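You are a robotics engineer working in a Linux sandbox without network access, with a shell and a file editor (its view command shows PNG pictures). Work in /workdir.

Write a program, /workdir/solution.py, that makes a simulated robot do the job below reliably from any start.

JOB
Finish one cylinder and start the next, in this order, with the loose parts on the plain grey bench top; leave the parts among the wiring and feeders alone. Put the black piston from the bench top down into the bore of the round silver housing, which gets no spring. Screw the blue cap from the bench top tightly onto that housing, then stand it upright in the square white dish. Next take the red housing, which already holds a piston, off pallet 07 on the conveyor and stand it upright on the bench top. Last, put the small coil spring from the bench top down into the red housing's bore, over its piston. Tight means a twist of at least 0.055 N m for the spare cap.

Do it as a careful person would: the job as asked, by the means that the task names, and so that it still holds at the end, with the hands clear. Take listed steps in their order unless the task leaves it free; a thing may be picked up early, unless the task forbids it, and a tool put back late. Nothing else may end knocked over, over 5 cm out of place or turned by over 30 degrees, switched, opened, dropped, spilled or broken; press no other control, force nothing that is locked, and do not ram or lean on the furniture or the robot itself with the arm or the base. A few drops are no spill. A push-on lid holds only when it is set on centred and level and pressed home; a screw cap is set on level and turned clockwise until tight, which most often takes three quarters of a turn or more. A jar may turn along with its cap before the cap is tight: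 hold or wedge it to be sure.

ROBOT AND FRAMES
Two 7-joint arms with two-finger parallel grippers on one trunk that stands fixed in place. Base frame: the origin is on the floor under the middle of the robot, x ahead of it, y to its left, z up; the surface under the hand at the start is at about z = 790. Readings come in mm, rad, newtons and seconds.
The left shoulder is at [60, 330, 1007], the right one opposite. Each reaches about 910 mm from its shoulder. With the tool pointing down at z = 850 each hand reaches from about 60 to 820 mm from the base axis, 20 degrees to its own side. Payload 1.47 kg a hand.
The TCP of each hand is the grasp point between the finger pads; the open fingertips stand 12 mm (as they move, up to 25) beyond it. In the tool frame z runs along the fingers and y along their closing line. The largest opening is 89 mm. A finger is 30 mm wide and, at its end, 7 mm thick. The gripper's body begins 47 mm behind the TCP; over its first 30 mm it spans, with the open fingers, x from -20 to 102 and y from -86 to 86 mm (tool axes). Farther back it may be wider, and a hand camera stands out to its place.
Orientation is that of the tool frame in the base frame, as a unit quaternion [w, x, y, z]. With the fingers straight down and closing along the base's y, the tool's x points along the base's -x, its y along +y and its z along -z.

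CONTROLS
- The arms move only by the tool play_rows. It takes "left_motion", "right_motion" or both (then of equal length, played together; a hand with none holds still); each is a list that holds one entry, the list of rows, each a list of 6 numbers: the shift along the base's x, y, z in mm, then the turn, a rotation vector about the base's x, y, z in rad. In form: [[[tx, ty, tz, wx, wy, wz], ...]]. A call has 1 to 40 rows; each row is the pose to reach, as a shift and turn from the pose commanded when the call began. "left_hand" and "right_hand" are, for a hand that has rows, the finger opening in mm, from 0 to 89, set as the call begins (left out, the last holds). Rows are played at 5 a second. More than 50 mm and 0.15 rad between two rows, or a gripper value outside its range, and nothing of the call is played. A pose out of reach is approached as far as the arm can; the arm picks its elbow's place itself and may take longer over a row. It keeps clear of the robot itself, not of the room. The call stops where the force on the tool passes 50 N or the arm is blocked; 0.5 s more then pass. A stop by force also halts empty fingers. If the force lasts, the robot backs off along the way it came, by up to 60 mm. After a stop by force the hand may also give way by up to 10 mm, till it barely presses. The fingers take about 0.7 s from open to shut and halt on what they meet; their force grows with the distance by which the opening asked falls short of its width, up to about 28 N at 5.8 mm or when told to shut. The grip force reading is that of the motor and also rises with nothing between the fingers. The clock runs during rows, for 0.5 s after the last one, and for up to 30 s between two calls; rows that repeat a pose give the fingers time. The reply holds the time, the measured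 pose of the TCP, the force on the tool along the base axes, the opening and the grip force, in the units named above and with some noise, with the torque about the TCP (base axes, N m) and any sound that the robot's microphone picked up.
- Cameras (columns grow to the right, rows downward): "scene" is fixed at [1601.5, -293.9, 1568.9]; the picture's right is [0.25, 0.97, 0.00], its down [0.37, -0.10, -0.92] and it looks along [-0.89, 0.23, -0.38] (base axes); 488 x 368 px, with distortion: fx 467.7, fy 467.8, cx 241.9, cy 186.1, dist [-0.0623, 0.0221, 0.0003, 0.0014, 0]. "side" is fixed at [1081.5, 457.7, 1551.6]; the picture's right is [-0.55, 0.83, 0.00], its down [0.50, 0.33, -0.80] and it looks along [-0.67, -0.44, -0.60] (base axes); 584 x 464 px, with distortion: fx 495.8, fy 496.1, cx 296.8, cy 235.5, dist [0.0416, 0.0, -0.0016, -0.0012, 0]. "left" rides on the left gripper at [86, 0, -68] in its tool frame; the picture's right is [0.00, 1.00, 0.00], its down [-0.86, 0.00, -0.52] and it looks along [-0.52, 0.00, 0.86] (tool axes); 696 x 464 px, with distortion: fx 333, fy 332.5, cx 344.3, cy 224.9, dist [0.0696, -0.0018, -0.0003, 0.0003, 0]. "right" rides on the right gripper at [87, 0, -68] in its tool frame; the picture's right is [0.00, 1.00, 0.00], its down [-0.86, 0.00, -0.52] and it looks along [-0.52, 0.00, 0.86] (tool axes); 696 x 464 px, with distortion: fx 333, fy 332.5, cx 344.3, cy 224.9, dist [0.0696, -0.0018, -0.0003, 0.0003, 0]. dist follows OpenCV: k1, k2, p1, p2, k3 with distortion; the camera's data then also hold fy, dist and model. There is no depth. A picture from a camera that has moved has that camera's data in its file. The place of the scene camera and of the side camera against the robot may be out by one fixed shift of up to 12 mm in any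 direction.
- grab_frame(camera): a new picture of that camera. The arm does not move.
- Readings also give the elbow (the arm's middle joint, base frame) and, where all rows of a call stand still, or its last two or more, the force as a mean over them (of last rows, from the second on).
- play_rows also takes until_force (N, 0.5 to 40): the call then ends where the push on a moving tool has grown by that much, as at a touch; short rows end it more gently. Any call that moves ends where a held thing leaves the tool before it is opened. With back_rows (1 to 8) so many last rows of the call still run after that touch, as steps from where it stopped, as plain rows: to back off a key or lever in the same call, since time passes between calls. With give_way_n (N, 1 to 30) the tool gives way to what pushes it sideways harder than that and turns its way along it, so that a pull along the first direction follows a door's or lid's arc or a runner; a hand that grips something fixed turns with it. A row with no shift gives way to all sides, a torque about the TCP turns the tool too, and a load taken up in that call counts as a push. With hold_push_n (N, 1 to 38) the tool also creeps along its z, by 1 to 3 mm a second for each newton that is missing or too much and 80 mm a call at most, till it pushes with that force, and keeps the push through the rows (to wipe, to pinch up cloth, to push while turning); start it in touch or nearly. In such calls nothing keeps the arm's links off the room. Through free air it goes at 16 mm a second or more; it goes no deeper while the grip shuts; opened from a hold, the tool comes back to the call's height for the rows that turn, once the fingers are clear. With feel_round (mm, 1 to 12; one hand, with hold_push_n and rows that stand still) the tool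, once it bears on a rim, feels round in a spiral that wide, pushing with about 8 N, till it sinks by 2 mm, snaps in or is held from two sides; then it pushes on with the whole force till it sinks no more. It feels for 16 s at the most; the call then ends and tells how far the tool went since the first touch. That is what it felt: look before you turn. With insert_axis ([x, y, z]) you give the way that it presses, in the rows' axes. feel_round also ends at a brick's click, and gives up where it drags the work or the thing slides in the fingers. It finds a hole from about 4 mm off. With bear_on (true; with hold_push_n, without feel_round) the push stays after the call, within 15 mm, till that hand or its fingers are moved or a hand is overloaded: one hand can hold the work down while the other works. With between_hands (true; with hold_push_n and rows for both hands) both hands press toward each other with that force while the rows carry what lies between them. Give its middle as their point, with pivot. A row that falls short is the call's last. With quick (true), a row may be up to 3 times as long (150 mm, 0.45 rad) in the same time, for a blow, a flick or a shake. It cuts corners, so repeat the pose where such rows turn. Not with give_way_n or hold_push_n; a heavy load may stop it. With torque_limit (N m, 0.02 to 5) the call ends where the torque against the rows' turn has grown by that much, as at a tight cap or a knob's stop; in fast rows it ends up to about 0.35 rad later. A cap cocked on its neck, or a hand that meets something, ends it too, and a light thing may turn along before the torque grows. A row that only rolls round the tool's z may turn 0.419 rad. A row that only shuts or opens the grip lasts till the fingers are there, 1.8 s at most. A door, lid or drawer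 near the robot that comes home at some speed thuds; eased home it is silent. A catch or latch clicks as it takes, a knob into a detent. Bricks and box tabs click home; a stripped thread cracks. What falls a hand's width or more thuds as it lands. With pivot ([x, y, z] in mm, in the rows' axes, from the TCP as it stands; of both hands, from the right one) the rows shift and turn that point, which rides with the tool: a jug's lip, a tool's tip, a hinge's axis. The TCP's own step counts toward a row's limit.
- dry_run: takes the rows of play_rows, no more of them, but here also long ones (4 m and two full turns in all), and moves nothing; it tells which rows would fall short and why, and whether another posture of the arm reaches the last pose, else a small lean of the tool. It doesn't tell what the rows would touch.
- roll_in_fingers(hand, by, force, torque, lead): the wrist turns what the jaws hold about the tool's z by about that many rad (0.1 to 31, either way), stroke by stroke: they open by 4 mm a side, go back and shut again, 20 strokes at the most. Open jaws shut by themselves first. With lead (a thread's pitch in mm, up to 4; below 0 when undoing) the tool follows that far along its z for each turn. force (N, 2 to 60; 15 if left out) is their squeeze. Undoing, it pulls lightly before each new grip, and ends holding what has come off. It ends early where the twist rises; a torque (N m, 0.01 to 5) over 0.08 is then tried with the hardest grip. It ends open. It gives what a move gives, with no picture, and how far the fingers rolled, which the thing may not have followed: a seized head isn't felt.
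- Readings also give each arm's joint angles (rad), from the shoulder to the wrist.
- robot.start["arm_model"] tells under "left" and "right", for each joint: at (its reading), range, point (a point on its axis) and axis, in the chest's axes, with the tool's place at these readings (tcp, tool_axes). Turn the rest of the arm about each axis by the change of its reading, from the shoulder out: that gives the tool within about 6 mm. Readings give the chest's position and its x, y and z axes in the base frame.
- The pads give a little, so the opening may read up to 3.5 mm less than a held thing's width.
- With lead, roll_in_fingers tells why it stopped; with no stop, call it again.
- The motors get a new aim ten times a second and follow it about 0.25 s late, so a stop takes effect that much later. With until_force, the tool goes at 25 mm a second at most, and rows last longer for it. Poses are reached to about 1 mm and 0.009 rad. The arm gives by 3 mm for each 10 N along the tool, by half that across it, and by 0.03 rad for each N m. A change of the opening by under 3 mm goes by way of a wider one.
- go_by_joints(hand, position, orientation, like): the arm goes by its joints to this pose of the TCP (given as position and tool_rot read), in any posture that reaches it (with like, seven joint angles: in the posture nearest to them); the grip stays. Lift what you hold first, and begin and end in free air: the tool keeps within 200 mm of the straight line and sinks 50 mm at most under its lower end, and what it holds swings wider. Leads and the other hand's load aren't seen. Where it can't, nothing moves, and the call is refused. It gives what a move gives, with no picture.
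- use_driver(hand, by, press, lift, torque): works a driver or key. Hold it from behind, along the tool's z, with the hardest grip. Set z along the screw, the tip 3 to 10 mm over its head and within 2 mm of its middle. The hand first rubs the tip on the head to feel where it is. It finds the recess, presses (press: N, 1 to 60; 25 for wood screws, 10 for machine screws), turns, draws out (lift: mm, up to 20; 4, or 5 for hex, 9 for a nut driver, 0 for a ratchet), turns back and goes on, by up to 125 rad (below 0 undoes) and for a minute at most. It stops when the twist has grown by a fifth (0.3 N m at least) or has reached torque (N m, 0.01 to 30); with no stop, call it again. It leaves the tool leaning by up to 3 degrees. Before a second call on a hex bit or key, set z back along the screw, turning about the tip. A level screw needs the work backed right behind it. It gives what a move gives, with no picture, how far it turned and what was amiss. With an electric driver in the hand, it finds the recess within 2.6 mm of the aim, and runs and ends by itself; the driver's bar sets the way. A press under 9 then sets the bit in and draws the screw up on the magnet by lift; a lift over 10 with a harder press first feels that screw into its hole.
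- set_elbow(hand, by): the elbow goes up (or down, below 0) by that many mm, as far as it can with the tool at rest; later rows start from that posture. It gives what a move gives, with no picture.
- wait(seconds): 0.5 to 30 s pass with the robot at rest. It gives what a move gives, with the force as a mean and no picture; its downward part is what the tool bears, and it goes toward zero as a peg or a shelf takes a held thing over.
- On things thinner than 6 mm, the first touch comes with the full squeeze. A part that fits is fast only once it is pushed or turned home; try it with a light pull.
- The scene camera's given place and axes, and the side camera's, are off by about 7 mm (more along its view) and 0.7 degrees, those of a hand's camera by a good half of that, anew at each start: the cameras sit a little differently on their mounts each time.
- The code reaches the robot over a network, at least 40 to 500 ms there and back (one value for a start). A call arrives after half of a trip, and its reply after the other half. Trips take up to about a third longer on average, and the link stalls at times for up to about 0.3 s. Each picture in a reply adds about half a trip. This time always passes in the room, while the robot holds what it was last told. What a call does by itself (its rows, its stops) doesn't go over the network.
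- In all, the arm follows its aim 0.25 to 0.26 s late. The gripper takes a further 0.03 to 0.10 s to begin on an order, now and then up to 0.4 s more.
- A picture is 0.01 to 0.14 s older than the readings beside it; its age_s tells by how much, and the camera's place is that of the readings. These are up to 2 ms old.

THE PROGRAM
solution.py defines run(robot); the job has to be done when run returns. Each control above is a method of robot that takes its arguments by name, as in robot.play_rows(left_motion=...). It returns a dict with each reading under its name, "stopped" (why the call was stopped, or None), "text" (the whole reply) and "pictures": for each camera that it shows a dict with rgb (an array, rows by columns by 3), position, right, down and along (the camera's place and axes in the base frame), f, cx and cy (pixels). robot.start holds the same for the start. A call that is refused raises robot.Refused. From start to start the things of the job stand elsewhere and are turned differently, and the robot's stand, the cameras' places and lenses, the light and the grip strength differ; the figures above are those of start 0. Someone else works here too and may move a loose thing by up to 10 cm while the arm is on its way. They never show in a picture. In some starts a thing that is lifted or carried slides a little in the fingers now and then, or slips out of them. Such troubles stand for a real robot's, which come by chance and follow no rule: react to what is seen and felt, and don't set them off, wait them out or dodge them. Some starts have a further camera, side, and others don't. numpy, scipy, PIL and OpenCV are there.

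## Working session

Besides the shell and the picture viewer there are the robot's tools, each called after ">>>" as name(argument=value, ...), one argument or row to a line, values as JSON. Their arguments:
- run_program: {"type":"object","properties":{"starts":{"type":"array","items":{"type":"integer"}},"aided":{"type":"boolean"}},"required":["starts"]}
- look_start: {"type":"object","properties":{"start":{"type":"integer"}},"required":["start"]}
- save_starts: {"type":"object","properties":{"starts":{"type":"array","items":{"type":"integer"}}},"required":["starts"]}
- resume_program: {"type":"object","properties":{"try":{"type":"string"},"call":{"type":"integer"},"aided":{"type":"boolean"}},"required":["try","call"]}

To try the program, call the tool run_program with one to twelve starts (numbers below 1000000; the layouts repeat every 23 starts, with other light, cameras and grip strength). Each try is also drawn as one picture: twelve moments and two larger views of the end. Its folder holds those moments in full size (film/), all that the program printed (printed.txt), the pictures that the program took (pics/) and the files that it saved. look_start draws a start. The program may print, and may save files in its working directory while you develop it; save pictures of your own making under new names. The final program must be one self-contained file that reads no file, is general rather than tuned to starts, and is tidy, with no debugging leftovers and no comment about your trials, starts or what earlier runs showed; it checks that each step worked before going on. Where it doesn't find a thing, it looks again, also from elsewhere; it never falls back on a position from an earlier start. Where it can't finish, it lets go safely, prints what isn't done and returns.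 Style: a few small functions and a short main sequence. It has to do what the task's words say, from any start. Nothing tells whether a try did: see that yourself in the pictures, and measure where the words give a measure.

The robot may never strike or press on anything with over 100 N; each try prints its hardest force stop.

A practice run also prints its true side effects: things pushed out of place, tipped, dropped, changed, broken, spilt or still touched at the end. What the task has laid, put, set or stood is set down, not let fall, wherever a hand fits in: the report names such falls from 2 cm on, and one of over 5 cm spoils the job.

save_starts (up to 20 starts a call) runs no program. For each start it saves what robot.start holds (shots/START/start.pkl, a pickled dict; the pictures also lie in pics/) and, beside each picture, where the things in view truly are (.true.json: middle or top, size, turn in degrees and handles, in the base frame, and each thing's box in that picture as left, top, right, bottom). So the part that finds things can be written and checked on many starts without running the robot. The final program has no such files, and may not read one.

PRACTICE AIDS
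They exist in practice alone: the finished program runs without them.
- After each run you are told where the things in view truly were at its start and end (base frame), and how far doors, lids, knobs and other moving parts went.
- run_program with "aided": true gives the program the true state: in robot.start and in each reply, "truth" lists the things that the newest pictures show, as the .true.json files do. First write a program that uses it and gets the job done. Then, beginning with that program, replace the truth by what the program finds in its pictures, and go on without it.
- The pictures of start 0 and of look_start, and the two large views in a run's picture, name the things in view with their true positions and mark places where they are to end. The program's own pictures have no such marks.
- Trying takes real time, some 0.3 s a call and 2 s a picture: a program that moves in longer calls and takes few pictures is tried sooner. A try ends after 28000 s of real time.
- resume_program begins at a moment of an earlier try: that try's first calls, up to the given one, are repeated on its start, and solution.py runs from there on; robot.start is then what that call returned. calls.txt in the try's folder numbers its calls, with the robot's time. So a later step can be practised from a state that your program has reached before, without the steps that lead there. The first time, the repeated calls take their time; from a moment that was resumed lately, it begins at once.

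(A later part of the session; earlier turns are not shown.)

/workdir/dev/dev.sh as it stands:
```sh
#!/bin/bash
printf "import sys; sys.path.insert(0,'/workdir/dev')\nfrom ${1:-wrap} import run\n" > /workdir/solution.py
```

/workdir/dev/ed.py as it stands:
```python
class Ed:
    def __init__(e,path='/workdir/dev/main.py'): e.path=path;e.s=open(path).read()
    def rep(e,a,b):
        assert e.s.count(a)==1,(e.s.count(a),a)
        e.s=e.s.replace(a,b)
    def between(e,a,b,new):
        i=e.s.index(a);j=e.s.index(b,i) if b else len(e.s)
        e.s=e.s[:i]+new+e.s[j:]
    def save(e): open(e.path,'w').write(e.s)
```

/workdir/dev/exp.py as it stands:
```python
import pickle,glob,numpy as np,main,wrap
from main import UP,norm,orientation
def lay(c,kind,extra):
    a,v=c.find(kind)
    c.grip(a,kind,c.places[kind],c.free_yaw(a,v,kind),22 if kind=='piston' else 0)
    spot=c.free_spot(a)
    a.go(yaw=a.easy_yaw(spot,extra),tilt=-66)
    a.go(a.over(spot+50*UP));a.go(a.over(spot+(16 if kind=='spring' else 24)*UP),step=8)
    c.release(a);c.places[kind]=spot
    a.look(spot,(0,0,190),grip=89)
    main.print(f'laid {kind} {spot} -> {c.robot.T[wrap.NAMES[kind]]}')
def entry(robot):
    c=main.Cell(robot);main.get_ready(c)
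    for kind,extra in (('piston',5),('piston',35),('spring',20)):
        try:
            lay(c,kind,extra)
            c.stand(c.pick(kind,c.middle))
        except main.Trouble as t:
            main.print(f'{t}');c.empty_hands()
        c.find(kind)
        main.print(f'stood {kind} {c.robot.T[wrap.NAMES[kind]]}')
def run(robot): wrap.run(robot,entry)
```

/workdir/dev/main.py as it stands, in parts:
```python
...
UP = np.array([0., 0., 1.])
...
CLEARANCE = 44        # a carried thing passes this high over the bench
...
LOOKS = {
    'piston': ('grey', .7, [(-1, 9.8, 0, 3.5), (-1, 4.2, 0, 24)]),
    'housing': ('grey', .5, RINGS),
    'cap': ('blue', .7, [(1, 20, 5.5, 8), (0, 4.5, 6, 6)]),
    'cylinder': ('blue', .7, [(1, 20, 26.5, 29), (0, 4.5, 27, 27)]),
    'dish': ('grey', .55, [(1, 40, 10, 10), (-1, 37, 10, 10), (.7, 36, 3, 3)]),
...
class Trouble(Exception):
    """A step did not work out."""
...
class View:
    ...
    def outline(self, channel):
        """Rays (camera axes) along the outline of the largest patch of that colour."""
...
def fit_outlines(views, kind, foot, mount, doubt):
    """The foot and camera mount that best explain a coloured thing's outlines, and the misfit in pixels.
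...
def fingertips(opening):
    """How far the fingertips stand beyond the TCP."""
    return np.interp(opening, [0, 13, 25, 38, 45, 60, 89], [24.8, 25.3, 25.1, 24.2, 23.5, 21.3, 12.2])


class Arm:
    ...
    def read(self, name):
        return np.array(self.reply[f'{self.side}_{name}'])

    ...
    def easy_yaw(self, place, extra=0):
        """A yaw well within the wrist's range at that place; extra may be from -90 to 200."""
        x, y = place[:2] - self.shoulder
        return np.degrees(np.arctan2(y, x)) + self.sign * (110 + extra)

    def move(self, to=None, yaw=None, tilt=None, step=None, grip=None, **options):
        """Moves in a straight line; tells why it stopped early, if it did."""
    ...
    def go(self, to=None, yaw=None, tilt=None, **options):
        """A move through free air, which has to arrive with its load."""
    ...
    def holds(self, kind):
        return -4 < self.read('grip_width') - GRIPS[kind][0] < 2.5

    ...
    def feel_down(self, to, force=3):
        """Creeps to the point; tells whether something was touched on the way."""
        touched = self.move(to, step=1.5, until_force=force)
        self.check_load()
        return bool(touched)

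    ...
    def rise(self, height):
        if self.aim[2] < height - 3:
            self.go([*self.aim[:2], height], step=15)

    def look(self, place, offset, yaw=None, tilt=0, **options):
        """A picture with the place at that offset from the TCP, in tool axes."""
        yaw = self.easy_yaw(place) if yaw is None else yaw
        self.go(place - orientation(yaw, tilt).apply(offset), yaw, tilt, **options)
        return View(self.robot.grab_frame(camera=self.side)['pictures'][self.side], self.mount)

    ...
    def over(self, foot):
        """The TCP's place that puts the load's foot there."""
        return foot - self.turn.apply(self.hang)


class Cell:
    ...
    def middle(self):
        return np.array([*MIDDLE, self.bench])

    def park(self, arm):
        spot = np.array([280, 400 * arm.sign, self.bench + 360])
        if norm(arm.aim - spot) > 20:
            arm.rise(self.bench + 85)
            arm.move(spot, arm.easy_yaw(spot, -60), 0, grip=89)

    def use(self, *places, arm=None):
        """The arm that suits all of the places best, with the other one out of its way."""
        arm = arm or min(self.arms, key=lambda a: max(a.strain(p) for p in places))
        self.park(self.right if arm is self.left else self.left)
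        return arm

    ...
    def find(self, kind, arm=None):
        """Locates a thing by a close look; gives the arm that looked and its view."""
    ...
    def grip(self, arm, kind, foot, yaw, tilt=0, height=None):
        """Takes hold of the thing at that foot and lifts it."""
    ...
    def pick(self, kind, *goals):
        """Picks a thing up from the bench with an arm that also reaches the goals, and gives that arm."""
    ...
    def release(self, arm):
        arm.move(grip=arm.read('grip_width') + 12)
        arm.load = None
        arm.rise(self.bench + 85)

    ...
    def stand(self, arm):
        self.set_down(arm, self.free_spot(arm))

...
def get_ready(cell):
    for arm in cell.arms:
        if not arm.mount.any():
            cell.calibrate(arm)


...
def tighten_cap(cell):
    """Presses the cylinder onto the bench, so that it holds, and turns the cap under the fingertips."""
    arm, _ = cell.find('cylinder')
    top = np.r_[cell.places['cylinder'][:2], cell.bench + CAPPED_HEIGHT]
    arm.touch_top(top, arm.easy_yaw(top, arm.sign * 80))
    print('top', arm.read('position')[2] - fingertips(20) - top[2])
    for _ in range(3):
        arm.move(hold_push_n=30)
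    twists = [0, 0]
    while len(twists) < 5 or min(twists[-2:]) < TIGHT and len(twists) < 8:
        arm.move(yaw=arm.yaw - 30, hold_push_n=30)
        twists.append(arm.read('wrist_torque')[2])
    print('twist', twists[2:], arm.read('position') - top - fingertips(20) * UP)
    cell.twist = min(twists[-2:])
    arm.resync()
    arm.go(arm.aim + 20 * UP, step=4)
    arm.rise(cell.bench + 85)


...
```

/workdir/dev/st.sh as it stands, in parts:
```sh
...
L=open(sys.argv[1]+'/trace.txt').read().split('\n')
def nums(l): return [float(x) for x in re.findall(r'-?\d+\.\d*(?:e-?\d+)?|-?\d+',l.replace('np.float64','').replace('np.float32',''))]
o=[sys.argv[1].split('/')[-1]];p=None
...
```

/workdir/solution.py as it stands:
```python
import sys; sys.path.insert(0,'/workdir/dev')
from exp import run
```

View /workdir/v/a.png

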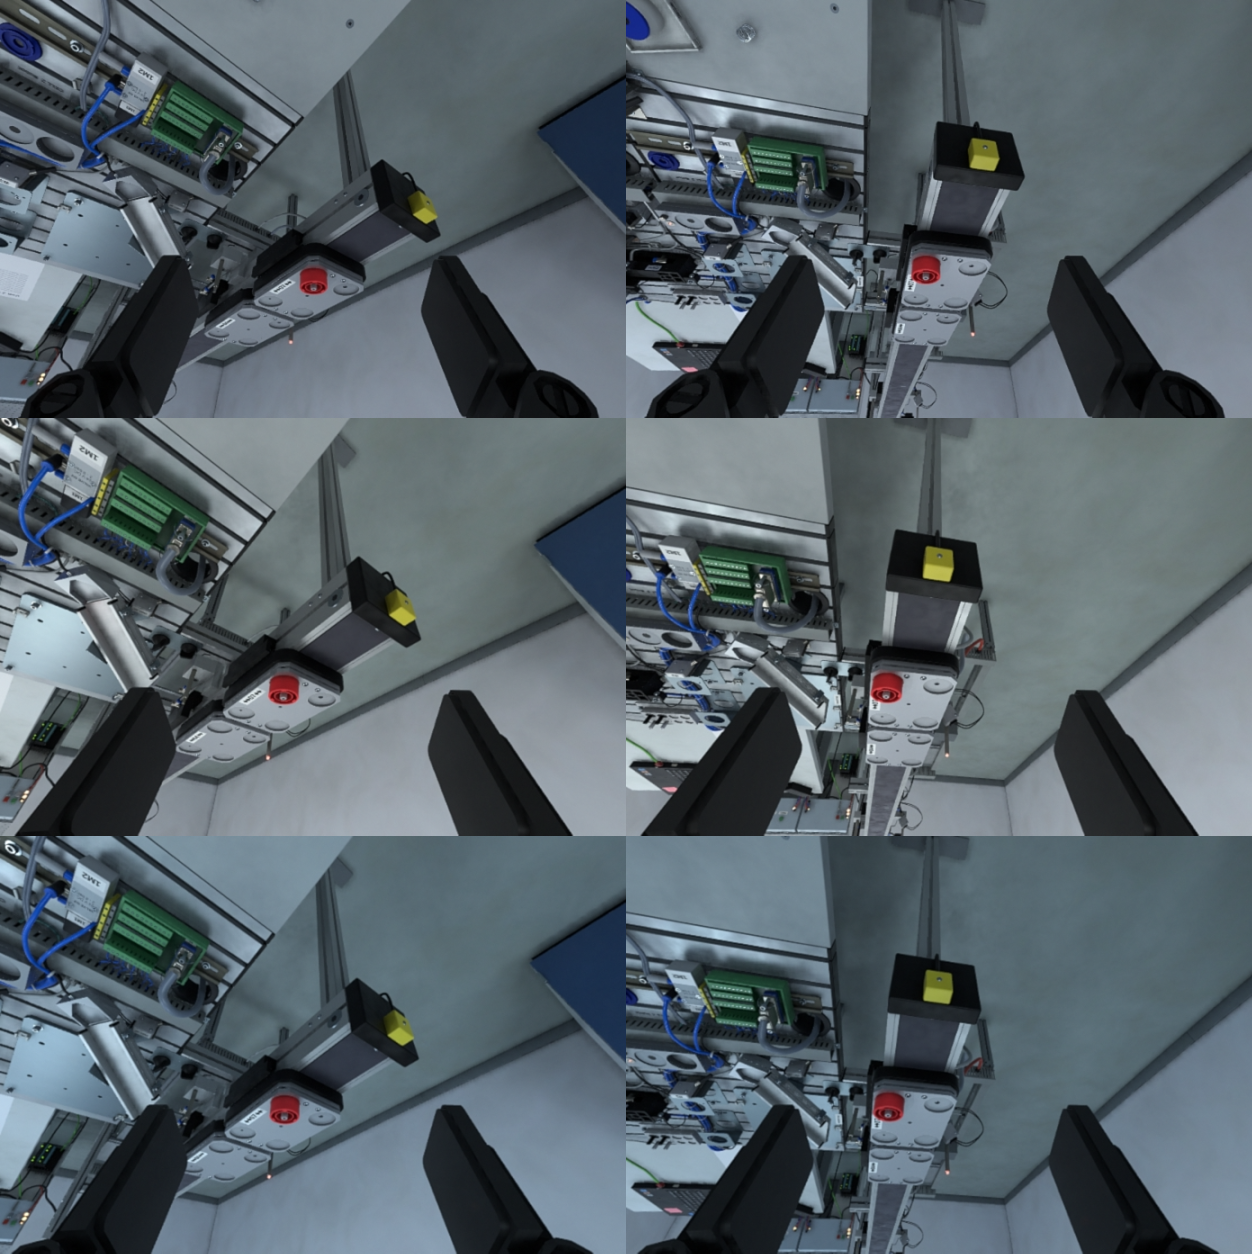

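```bash
cd /workdir/dev; cat > e1.py <<'E'
from ed import Ed
e=Ed()
e.rep("import cv2\n","from contextlib import suppress\n\nimport cv2\n")
e.rep("'red': (r - (b + g) / 2) / (r + g + b + .03)}","'red': (r - np.maximum(g, b)) / (r + g + b + .03)}")
e.rep("'spring': ('grey', .6,","'spring': ('grey', .66,")
e.rep("if score > .6 * LOOKS[kind][1] and on_plain","if score > .55 * LOOKS[kind][1] and on_plain")
e.rep("guess, 20, .4, h), h)","guess, 30, .4, h), h)")
e.rep("score - beside + .1 * (kind == 'spring')","score - beside + .15 * (kind == 'spring')")
e.rep('''        if norm(arm.aim - spot) > 20:
            arm.rise''','''        if arm.load:
            arm.move([*arm.aim[:2], self.bench], step=3, until_force=3)
            self.release(arm)
        if norm(arm.aim - spot) > 20:
            arm.rise''')
e.rep("10 * arm.sign, grip=None if arm.load else 89)","10 * arm.sign, grip=89)")
e.rep('''            others = [p for k, p in self.places.items() if k not in (kind, 'dish')]
''','''            others = [self.places[k] for k in ('cylinder', 'red housing') if kind == 'spring' and k in self.places]
''')
e.rep('''        arm.move(grip=arm.read('grip_width') + 12)
        arm.load = None
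''','''        if arm.load and arm.foot()[2] < self.bench + CLEARANCE + 5:
            self.places[arm.load] = arm.foot()
        arm.move(grip=min(arm.read('grip_width') + 12, 89))
        arm.load = None
''')
e.rep('''        kind = arm.load
        arm.go(arm.over(foot + CLEARANCE * UP))''','''        arm.go(arm.over(foot + CLEARANCE * UP))''')
e.rep('''        if not arm.feel_down(arm.over(foot - 6 * UP)) or not arm.holds(kind):
            raise Trouble(f'the {kind} met no support')
        self.places[kind] = np.r_[arm.foot()[:2], foot[2]]
''','''        if not arm.feel_down(arm.over(foot - 10 * UP)):
            raise Trouble(f'the {arm.load} met no support')
''')
e.rep('''            elif arm.load:
                self.places[arm.load] = arm.foot()
                self.release(arm)
            elif arm.aim[2] < self.bench + 80:
''','''            elif arm.load or arm.aim[2] < self.bench + 80:
''')
e.between('def fetch_red_housing','def red_housing_stands','''def locate_on_pallet(cell, arm):
    """The red housing's foot, from two far views and a close one; None if it is not on the conveyor."""
    doubt = [1e-6] * 6 + [300] * 3
    for shift in (0, -50, 40):
        arm.rise(min(arm.aim[2] + 70, cell.bench + 280))
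        arm.go([420, 100, cell.bench + 360], grip=89)
        views = [arm.look(np.array([x, y + shift, cell.bench + 360]), (0, 0, 0), yaw, 15)
                 for x, y, yaw in ((520, 170, 40), (480, 330, 10))]
        with suppress(Trouble):
            foot = views[1].eye + views[1].axes @ views[1].outline('red').mean(0) * 350
            foot, _, misfit = fit_outlines(views, 'red housing', foot, arm.mount, doubt)
            if misfit < 2 and foot[2] > cell.bench + 100:
                arm.go(yaw=arm.easy_yaw(foot, 65), tilt=-25)
                views.append(arm.look(foot, (15, 0, 100), arm.yaw, arm.tilt))
                foot, _, misfit = fit_outlines(views, 'red housing', foot, arm.mount, doubt)
                if misfit < 2:
                    return foot


def fetch_red_housing(cell):
    arm = cell.use(arm=cell.left)
    foot = locate_on_pallet(cell, arm)
    if foot is None:
        arm = cell.pick('red housing')
    else:
        cell.grip(arm, 'red housing', foot, arm.yaw, arm.tilt)
        arm.go([*(cell.middle[:2] + [0, 100]), arm.aim[2]])
    cell.stand(arm)


''')
e.rep("for tries_left in range(5, -1, -1):","for tries_left in range(10, -1, -1):")
e.rep('''    for arm in cell.arms:
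        cell.park(arm)''','''    for arm in cell.arms:
        with suppress(Trouble, robot.Refused):
            cell.park(arm)''')
e.save()
E
python e1.py; cat ../runs/02[3-7]*/trace.txt | grep -E ">>> (twist|top|turned)" | sed 's/np.float64//g' | awk '/turned/{printf "turned %.1f ",$3} /top/{printf "top %.1f ",$3} /twist/{print}' | cut -c1-150
```

```text
turned 0.0 top 0.0 >>> twist [ 4.47 -5.61 -0.57] [-3.   0.7 30.1] [0.16 0.13 0.11]
>>> twist [ 6.07 -5.11 -0.57] [-1.7  0.2 30.6] [ 0.07 -0.02  0.18]
>>> twist [ 6.97 -6.21 -0.47] [ 1.6 -0.1 29.5] [-0.13  0.01  0.15]
turned 0.0 top 0.0 >>> twist [ 4.59 -3.42  0.67] [-2.2 -0.9 28.6] [0.15 0.11 0.05]
>>> twist [ 5.39 -3.12  0.67] [-2.5  1.  30.1] [0.15 0.06 0.11]
>>> twist [ 7.39 -4.72  0.77] [ 2.   0.5 27.1] [-0.14 -0.09  0.06]
turned 0.0 top 0.0 >>> twist [ 2.25  7.16 -0.42] [-0.7 -0.4 28.9] [ 0.13 -0.02  0.24]
>>> twist [ 3.75  9.26 -0.42] [ 0.2  2.9 30.2] [-0.01 -0.35  0.19]
>>> twist [ 5.45  7.76 -0.12] [ 2.7  0.1 31.5] [-0.12 -0.03  0.16]
top 0.0 >>> twist [4.61 7.35 0.48] [ 1.4 -2.2 28.7] [-0.32 -0.06  0.1 ]
>>> twist [5.31 8.65 0.18] [ 1.8 -1.2 29.5] [-0.2  -0.18  0.13]
>>> twist [ 5.61 10.55  0.28] [ 1.4  1.4 31.3] [-0.17 -0.27  0.15]
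turned 0.0 top 0.0 >>> twist [ 3.88 -0.95  1.04] [-4.   1.1 27.6] [0.1  0.41 0.09]
>>> twist [ 6.08 -3.55  0.94] [-0.8 -0.8 30.1] [0.08 0.21 0.08]
>>> twist [ 6.88 -4.05  0.74] [-0.1 -1.2 28.7] [-0.05  0.1   0.12]
turned 0.0 top 0.0 >>> twist [2.01 3.97 2.73] [-2.8 -5.4 30.6] [-0.42  0.24 -0.02]
>>> twist [1.81 4.97 2.13] [-3.1 -4.2 28.5] [-0.33  0.31  0.01]
>>> twist [5.01 6.47 2.23] [ 1.4 -1.8 30.3] [-0.31 -0.04  0.16]
turned 0.0 top 0.0 >>> twist [2.09 1.92 0.97] [-5.  -5.9 28.7] [-0.38  0.34 -0.02]
>>> twist [4.29 4.12 0.87] [-1.4 -2.6 26.7] [-0.24  0.23  0.06]
>>> twist [6.49 4.92 0.77] [ 1.1 -1.6 29.8] [-0.24  0.09  0.12]
turned 0.0 top 0.0 >>> twist [4.06 0.13 1.86] [-4.8  2.4 30.2] [ 0.11  0.39 -0.02]
>>> twist [ 4.46 -0.37  1.56] [-5.1  1.5 31.6] [0.13 0.46 0.05]
>>> twist [ 6.16 -2.27  1.76] [-1.3 -0.6 28.8] [-0.02  0.18  0.07]
turned 0.0 top 0.0 >>> twist [ 4.98 -3.3   0.67] [-3.2 -1.  30.2] [0.18 0.25 0.08]
>>> twist [ 5.88 -4.3   0.37] [-0.9 -1.  30. ] [0.07 0.15 0.11]
>>> twist [ 6.38 -4.5   0.37] [-0.9 -1.2 29.6] [-0.01  0.15  0.12]
turned 4.9 top 0.8 >>> twist [(0.02), (0.06), (0.08), (0.19), (0.01), (0.11)] [ 7.05 -7.25 -1.  ]
top 0.2 >>> twist [(0.15), (0.18), (0.16)] [ 7.25 -5.07 -0.3 ]
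turned 3.7 top 0.5 >>> twist [(0.14), (0.13), (0.16)] [ 3.51 -8.93 -0.1 ]
turned 4.0 top 0.2 >>> twist [(0.22), (0.12), (0.16)] [ 4.99  8.18 -0.4 ]
turned 3.9 top 0.1 >>> twist [(0.12), (0.16), (0.18)] [ 7.52 -5.06 -0.2 ]
turned 4.1 top 0.1 >>> twist [(0.09), (0.11), (0.09)] [ 6.9  -2.95 -0.6 ]
turned 4.4 top 0.5 >>> twist [(0.08), (0.08), (0.08), (0.1), (0.08), (0.07)] [  0.35 -11.59   0.2 ]
top 0.5 >>> twist [(0.14), (0.12), (0.13)] [ 2.98 -9.5  -0.2 ]
turned 3.8 top 0.3 >>> twist [(0.11), (0.12), (0.09)] [ 4.53 -6.79 -0.4 ]
turned 3.9 top 0.4 >>> twist [(0.11), (0.12), (0.07), (0.11), (0.12)] [  3.24 -10.42  -0.1 ]
turned 3.9 top 0.3 >>> twist [(0.09), (0.1), (0.1)] [ 9.74  3.86 -0.7 ]
turned 4.1 top 0.2 >>> twist [(0.1), (0.15), (0.12)] [ 8.48 -1.77 -0.9 ]
turned 3.7 top 0.4 >>> twist [(0.05), (0.1), (0.11)] [ 3.31  9.73 -0.8 ]
turned 3.9 top 0.4 >>> twist [(0.09), (0.12), (0.12)] [ 9.22  3.64 -0.8 ]
```

```bash
cd /workdir/dev; cat > e1.py <<'E'
from ed import Ed
e=Ed()
e.rep('''    cell.twist = min(twists[-2:])
''','''    is_seated = arm.read('position')[2] - fingertips(20) < top[2] + 1.5
    cell.twist = min(twists[-2:]) if is_seated else 0
''')
e.save()
e=Ed('/workdir/dev/exp.py')
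e.rep("main.get_ready(c)\n","main.get_ready(c);c.find('housing');c.places['cylinder']=c.places['housing']\n")
e.rep("(('piston',5),('piston',35),('spring',20))","(('piston',5),('spring',35),('spring',0))")
e.save()
E
python e1.py
```

```text
(no output)
```

>>> run_program(
  starts=[3,7],
  aided=true,
)

```text
start 3: the program ran to its end; ended at 334 s after 200 calls; force stops 0; side effects: none; picture: runs/032_start3/film.png
truly, at the start (base frame, mm): large piston middle [429.0, 152.0, 802.0], turned 16.0 degrees; housing silver top [611.0, -22.0, 793.0], turned 31.0 degrees; large-bore housing middle [611.0, -22.0, 802.0], turned -47.0 degrees; weighing dish top [465.0, -343.0, 793.0], turned -77.0 degrees; large-bore housing middle [792.0, 363.0, 973.0], turned -100.0 degrees; assembly bench top top [480.0, -400.0, 790.0], turned -90.0 degrees; coil spring middle [337.0, -57.0, 798.0], turned -123.0 degrees; housing red top [792.0, 363.0, 964.0], turned -90.0 degrees; small piston middle [510.0, -241.0, 802.0], turned -90.0 degrees; spare cap middle [450.0, -20.0, 794.0], turned -90.0 degrees; weighing dish middle [465.0, -343.0, 795.0], turned -77.0 degrees
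truly, at the end (base frame, mm): large piston middle [381.0, 11.0, 802.0], turned 10.0 degrees; housing silver top [611.0, -22.0, 793.0], turned 31.0 degrees; large-bore housing middle [611.0, -22.0, 802.0], turned -47.0 degrees; weighing dish top [465.0, -343.0, 793.0], turned -77.0 degrees; large-bore housing middle [792.0, 363.0, 973.0], turned -100.0 degrees; assembly bench top top [480.0, -400.0, 790.0], turned -90.0 degrees; coil spring middle [465.0, 64.0, 798.0], turned 34.0 degrees; housing red top [792.0, 363.0, 964.0], turned -90.0 degrees; spare cap middle [450.0, -20.0, 794.0], turned -90.0 degrees; small piston middle [510.0, -241.0, 802.0], turned -90.0 degrees; stray cap middle [826.0, -69.0, 794.0], turned -90.0 degrees; weighing dish middle [465.0, -343.0, 795.0], turned -77.0 degrees; small piston middle [792.0, 363.0, 976.0], turned -90.0 degrees
truly, parts that move: spring slide slides from 0 (shut) to 80 (open) mm: 0 at the start, 0 to 0 on the way, 0 at the end
laid piston [380.    62.   789.82] -> (array([388.,  89., 797.]), 105, -29.0)
the piston had fallen over
stood piston (array([381.,  11., 802.]), 0, 10.0)
the fingers missed the spring
stood spring (array([ 321., -115.,  798.]), 0, -114.0)
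laid spring [474.    48.   789.82] -> (array([468.,  66., 797.]), 90, 163.0)
the spring had fallen over
stood spring (array([465.,  64., 798.]), 0, 34.0)

start 7: the program ran to its end; ended at 478 s after 277 calls; force stops 0; side effects: none; picture: runs/032_start7/film.png
truly, at the start (base frame, mm): large piston middle [361.0, -119.0, 802.0], turned -20.0 degrees; housing silver top [532.0, 188.0, 793.0], turned -16.0 degrees; large-bore housing middle [532.0, 188.0, 802.0], turned -94.0 degrees; weighing dish top [540.0, -240.0, 793.0], turned -104.0 degrees; large-bore housing middle [742.0, 413.0, 973.0], turned -100.0 degrees; assembly bench top top [430.0, -350.0, 790.0], turned -90.0 degrees; coil spring middle [441.0, 118.0, 798.0], turned 81.0 degrees; housing red top [742.0, 413.0, 964.0], turned -90.0 degrees
truly, at the end (base frame, mm): large piston middle [495.0, 2.0, 797.0], turned -30.0 degrees; housing silver top [532.0, 188.0, 793.0], turned -16.0 degrees; large-bore housing middle [532.0, 188.0, 802.0], turned -94.0 degrees; weighing dish top [540.0, -240.0, 793.0], turned -104.0 degrees; large-bore housing middle [742.0, 413.0, 973.0], turned -100.0 degrees; assembly bench top top [430.0, -350.0, 790.0], turned -90.0 degrees; coil spring middle [480.0, 230.0, 797.0], turned 52.0 degrees; housing red top [742.0, 413.0, 964.0], turned -90.0 degrees; near limit switch middle [600.0, 448.0, 939.0], slid to -0.0 (shut 0.0, open 4.0); spare cap middle [399.0, 30.0, 794.0], turned -90.0 degrees; small piston middle [742.0, 413.0, 976.0], turned -90.0 degrees; carrier pallet middle [798.0, 447.0, 944.0], turned -90.0 degrees; stray cap middle [776.0, -19.0, 794.0], turned -90.0 degrees
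truly, parts that move: near limit switch slides from 0 (shut) to 4 (open) mm: -0 at the start, -0 to -0 on the way, -0 at the end; gauge plunger slides from 0 (shut) to 55 (open) mm: -0 at the start, -0 to -0 on the way, -0 at the end; spring slide slides from 0 (shut) to 80 (open) mm: 0 at the start, 0 to 0 on the way, 0 at the end
laid piston [485.   -26.   789.92] -> (array([495.,   2., 797.]), 105, -30.0)
the piston is out of reach of the right arm
stood piston (array([495.,   2., 797.]), 105, -30.0)
laid spring [332.   -17.   789.92] -> (array([332.,  -6., 797.]), 90, 4.0)
the spring had fallen over
stood spring (array([333., -11., 798.]), 0, -119.0)
laid spring [332.   -17.   789.92] -> (array([338., -10., 797.]), 90, -39.0)
the spring slipped out of the fingers
stood spring (array([480., 230., 797.]), 90, 52.0)
```

```bash
cd /workdir; sed -n '/laid piston/,/laid spring/p' runs/032_start7/trace.txt | grep -E "fallen|identify|>>> the" | cut -c1-120; echo; tac runs/032_start7/trace.txt | sed '/laid spring/q' | tac | sed 's/ F \[.*Tz [-0-9.]*//' | cut -c1-170 | head -50
```

```text
>>> fallen piston 0.53 0.1 [495.23   1.93 789.92] 70
>>> identify piston 0.43 [495.23   1.93   0.  ] 70
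>>> fallen piston 0.81 0.14 [495.14   1.75 789.92] 70
>>> identify piston 0.67 [495.14   1.75   0.  ] 70
>>> fallen piston 0.49 0.22 [698.96   0.14 789.92] 90
>>> identify piston 0.32 [686.11 -29.97   0.  ] None
>>> fallen piston 0.81 0.13 [494.83   1.37 789.92] 70
>>> identify piston 0.68 [494.83   1.37   0.  ] 70
>>> the piston is out of reach of the right arm
>>> fallen piston 0.36 0.05 [535.5  194.86 789.92] 200
>>> identify piston 0.49 [532.3  188.35  20.  ] None
>>> fallen piston 0.37 0.0 [512.13 173.02 789.92] 220
>>> identify piston 0.51 [532.4  188.06  20.  ] None
>>> fallen piston 0.81 0.14 [495.04   1.37 789.92] 70
>>> identify piston 0.67 [495.04   1.37   0.  ] 70
>>> fallen piston 0.36 0.0 [510.66 173.1  789.92] 220
>>> identify piston 0.5 [532.3  188.02  20.  ] None
>>> fallen piston 0.46 0.1 [403.14  36.33 789.92] 240
>>> identify piston 0.35 [403.14  36.33   0.  ] 240
>>> fallen piston 0.83 0.03 [495.91   2.27 789.92] 70
>>> identify piston 0.81 [495.91   2.27   0.  ] 70
>>> identify spring 0.82 [441.53 118.34   0.  ] None

>>> laid spring [332.   -17.   789.92] -> (array([338., -10., 797.]), 90, -39.0)
241 392.8 l [358.1  28.1 874.3] g 89.0 q7 -1.312 [ 1.6 -0.  -0.8  2.4 -0.   0.8]   
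242 PIC 75 left 
>>> fallen spring 0.63 0.0 [337.32 -12.56 789.92] 50
>>> identify spring 0.78 [337.32 -12.56   0.  ] 50
   match spring 0.99 [337.32 -12.56 789.92] err [-0.68 -2.56]
243 397.4 l [351.8  10.  875.2] g 29.6 q7 0.211 [ 1.5  0.1 -0.7  2.2  0.1  0.9] {'left_hand': 30.0}  
244 400.2 l [343.5  -4.8 874.9] g 29.6 q7 1.55 [ 1.5  0.  -0.7  2.3  0.2  0.8] {'left_hand': 30.0}  
245 401.1 l [343.7  -6.1 848.7] g 29.6 q7 1.48 [ 1.5  0.1 -0.7  2.3  0.3  0.7]   
246 401.9 l [343.9  -4.4 848.9] g 29.6 q7 1.48 [ 1.5  0.1 -0.7  2.3  0.3  0.7]   
247 402.7 l [345.   -4.  848.8] g 29.6 q7 1.477 [ 1.5  0.1 -0.7  2.3  0.3  0.7]   
248 407.5 l [344.6  -3.3 818.8] g 29.6 q7 1.382 [ 1.5  0.2 -0.7  2.4  0.4  0.7] {'until_force': 5}  
249 408.3 l [344.5  -3.2 817.8] g 29.6 q7 1.379 [ 1.5  0.2 -0.7  2.4  0.4  0.7]   
250 409.4 l [344.5  -3.2 817.8] g 14.6 q7 1.379 [ 1.5  0.2 -0.7  2.4  0.4  0.7] {'left_hand': 0.0}  
251 410.6 l [345.5  -3.6 863.1] g 14.6 q7 1.506 [ 1.5  0.1 -0.7  2.3  0.2  0.8]   
252 415.2 l [407.9 -25.1 978.3] g 0.0 q7 -0.827 [ 1.3  0.2 -0.5  1.8 -0.   1.3]   
>>> the spring slipped out of the fingers
253 416.2 l [407.9 -25.3 977.3] g 13.8 q7 -0.826 [ 1.3  0.2 -0.5  1.8 -0.   1.3] {'left_hand': 12.0}  
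254 423.6 l [449.5 172.1 875.6] g 13.8 q7 -1.311 [ 1.1 -0.  -0.7  2.4 -0.   0.8]   
255 PIC 76 left coil spring:[452 188 887]t36
>>> fallen spring 0.01 0.0 [414.47  88.68 789.92] 10
>>> identify spring 0.16 [414.47  88.68   0.  ] 10
256 427.1 l [438.6 100.8 980.9] g 13.8 q7 -1.115 [ 1.2 -0.1 -0.7  2.1 -0.1  1.1]   
257 PIC 77 left coil spring:[441 116 993]t36
258 429.7 l [510.2 115.9 872.5] g 13.8 q7 -1.494 [ 1.1  0.3 -0.7  2.1  0.2  0.9]   
259 PIC 78 left coil spring:[514 131 884]t36
>>> fallen spring 0.08 0.0 [510.46  56.51 789.92] 0
>>> identify spring 0.46 [499.97  58.58   0.  ] None
260 435.1 l [ 280.   398.1 1149.2] g 88.8 q7 -1.559 [ 0.8 -1.  -0.5  2.1 -0.4  2. ] {'left_hand': 89.0}  
261 439.1 r [310.2  22.  874.4] g 88.5 q7 -1.337 [ 1.   0.  -0.   2.3  0.   0.8]   
262 PIC 79 right coil spring:[480 230 797]t90
>>> fallen spring 0.06 0.0 [266.7   63.88 789.92] 60
>>> identify spring 0.42 [268.97  60.8    0.  ] None
263 442.8 r [ 460.5 -213.3  875.6] g 88.5 q7 -1.323 [ 0.6 -0.1 -0.3  2.4 -0.   0.8]   
264 PIC 80 right 
>>> fallen spring 0.3 0.0 [ 470.87 -156.86  789.92] 10
>>> identify spring 0.62 [ 460.18 -158.23    0.  ] None
265 446.4 r [503.3 -57.3 877.2] g 88.5 q7 -1.372 [ 0.8  0.3 -0.3  2.   0.1  0.9]   
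266 PIC 81 right 
>>> fallen spring 0.52 0.0 [494.41   4.26 789.92] 160
>>> identify spring 0.67 [494.41   4.26   0.  ] 160
   match spring 0.99 [494.41   4.26 789.92] err [  14.41 -225.74]
267 451.5 r [ 278.3 -399.7 1153.2] g 88.5 q7 -1.766 [ 0.5 -0.9 -0.4  2.1 -0.3  1.9] {'right_hand': 89.0}  
268 454.9 l [509.6  58.2 875. ] g 88.8 q7 -1.503 [ 1.1  0.3 -0.6  1.9  0.3  0.9]   
269 PIC 82 left 
>>> fallen spring 0.5 0.0 [499.45   4.91 789.92] 160
>>> identify spring 0.65 [499.45   4.91   0.  ] 160
270 460.2 l [ 277.4  401.2 1151.7] g 88.8 q7 -1.559 [ 0.8 -1.  -0.5  2.1 -0.4  2. ] {'left_hand': 89.0}  
271 465.2 r [312.5 228.8 877.4] g 88.5 q7 -1.241 [ 1.   0.6  0.2  1.5 -0.1  1. ]   
272 PIC 83 right 
```

```bash
cd /workdir/dev; cat > e1.py <<'E'
from ed import Ed
e=Ed()
e.rep('''on its side. A long edge, which also matches beside it, scores low."""''','''on its side. What also matches beside it is a long edge."""''')
e.rep("    return score - beside + .15 * (kind == 'spring'), foot, heading","    return score + .13 * (kind == 'spring') if beside < score / 2 else 0, foot, heading")
e.save()
E
python e1.py; cp main.py main_v3.py; ./dev.sh wrap
```

```text
(no output)
```

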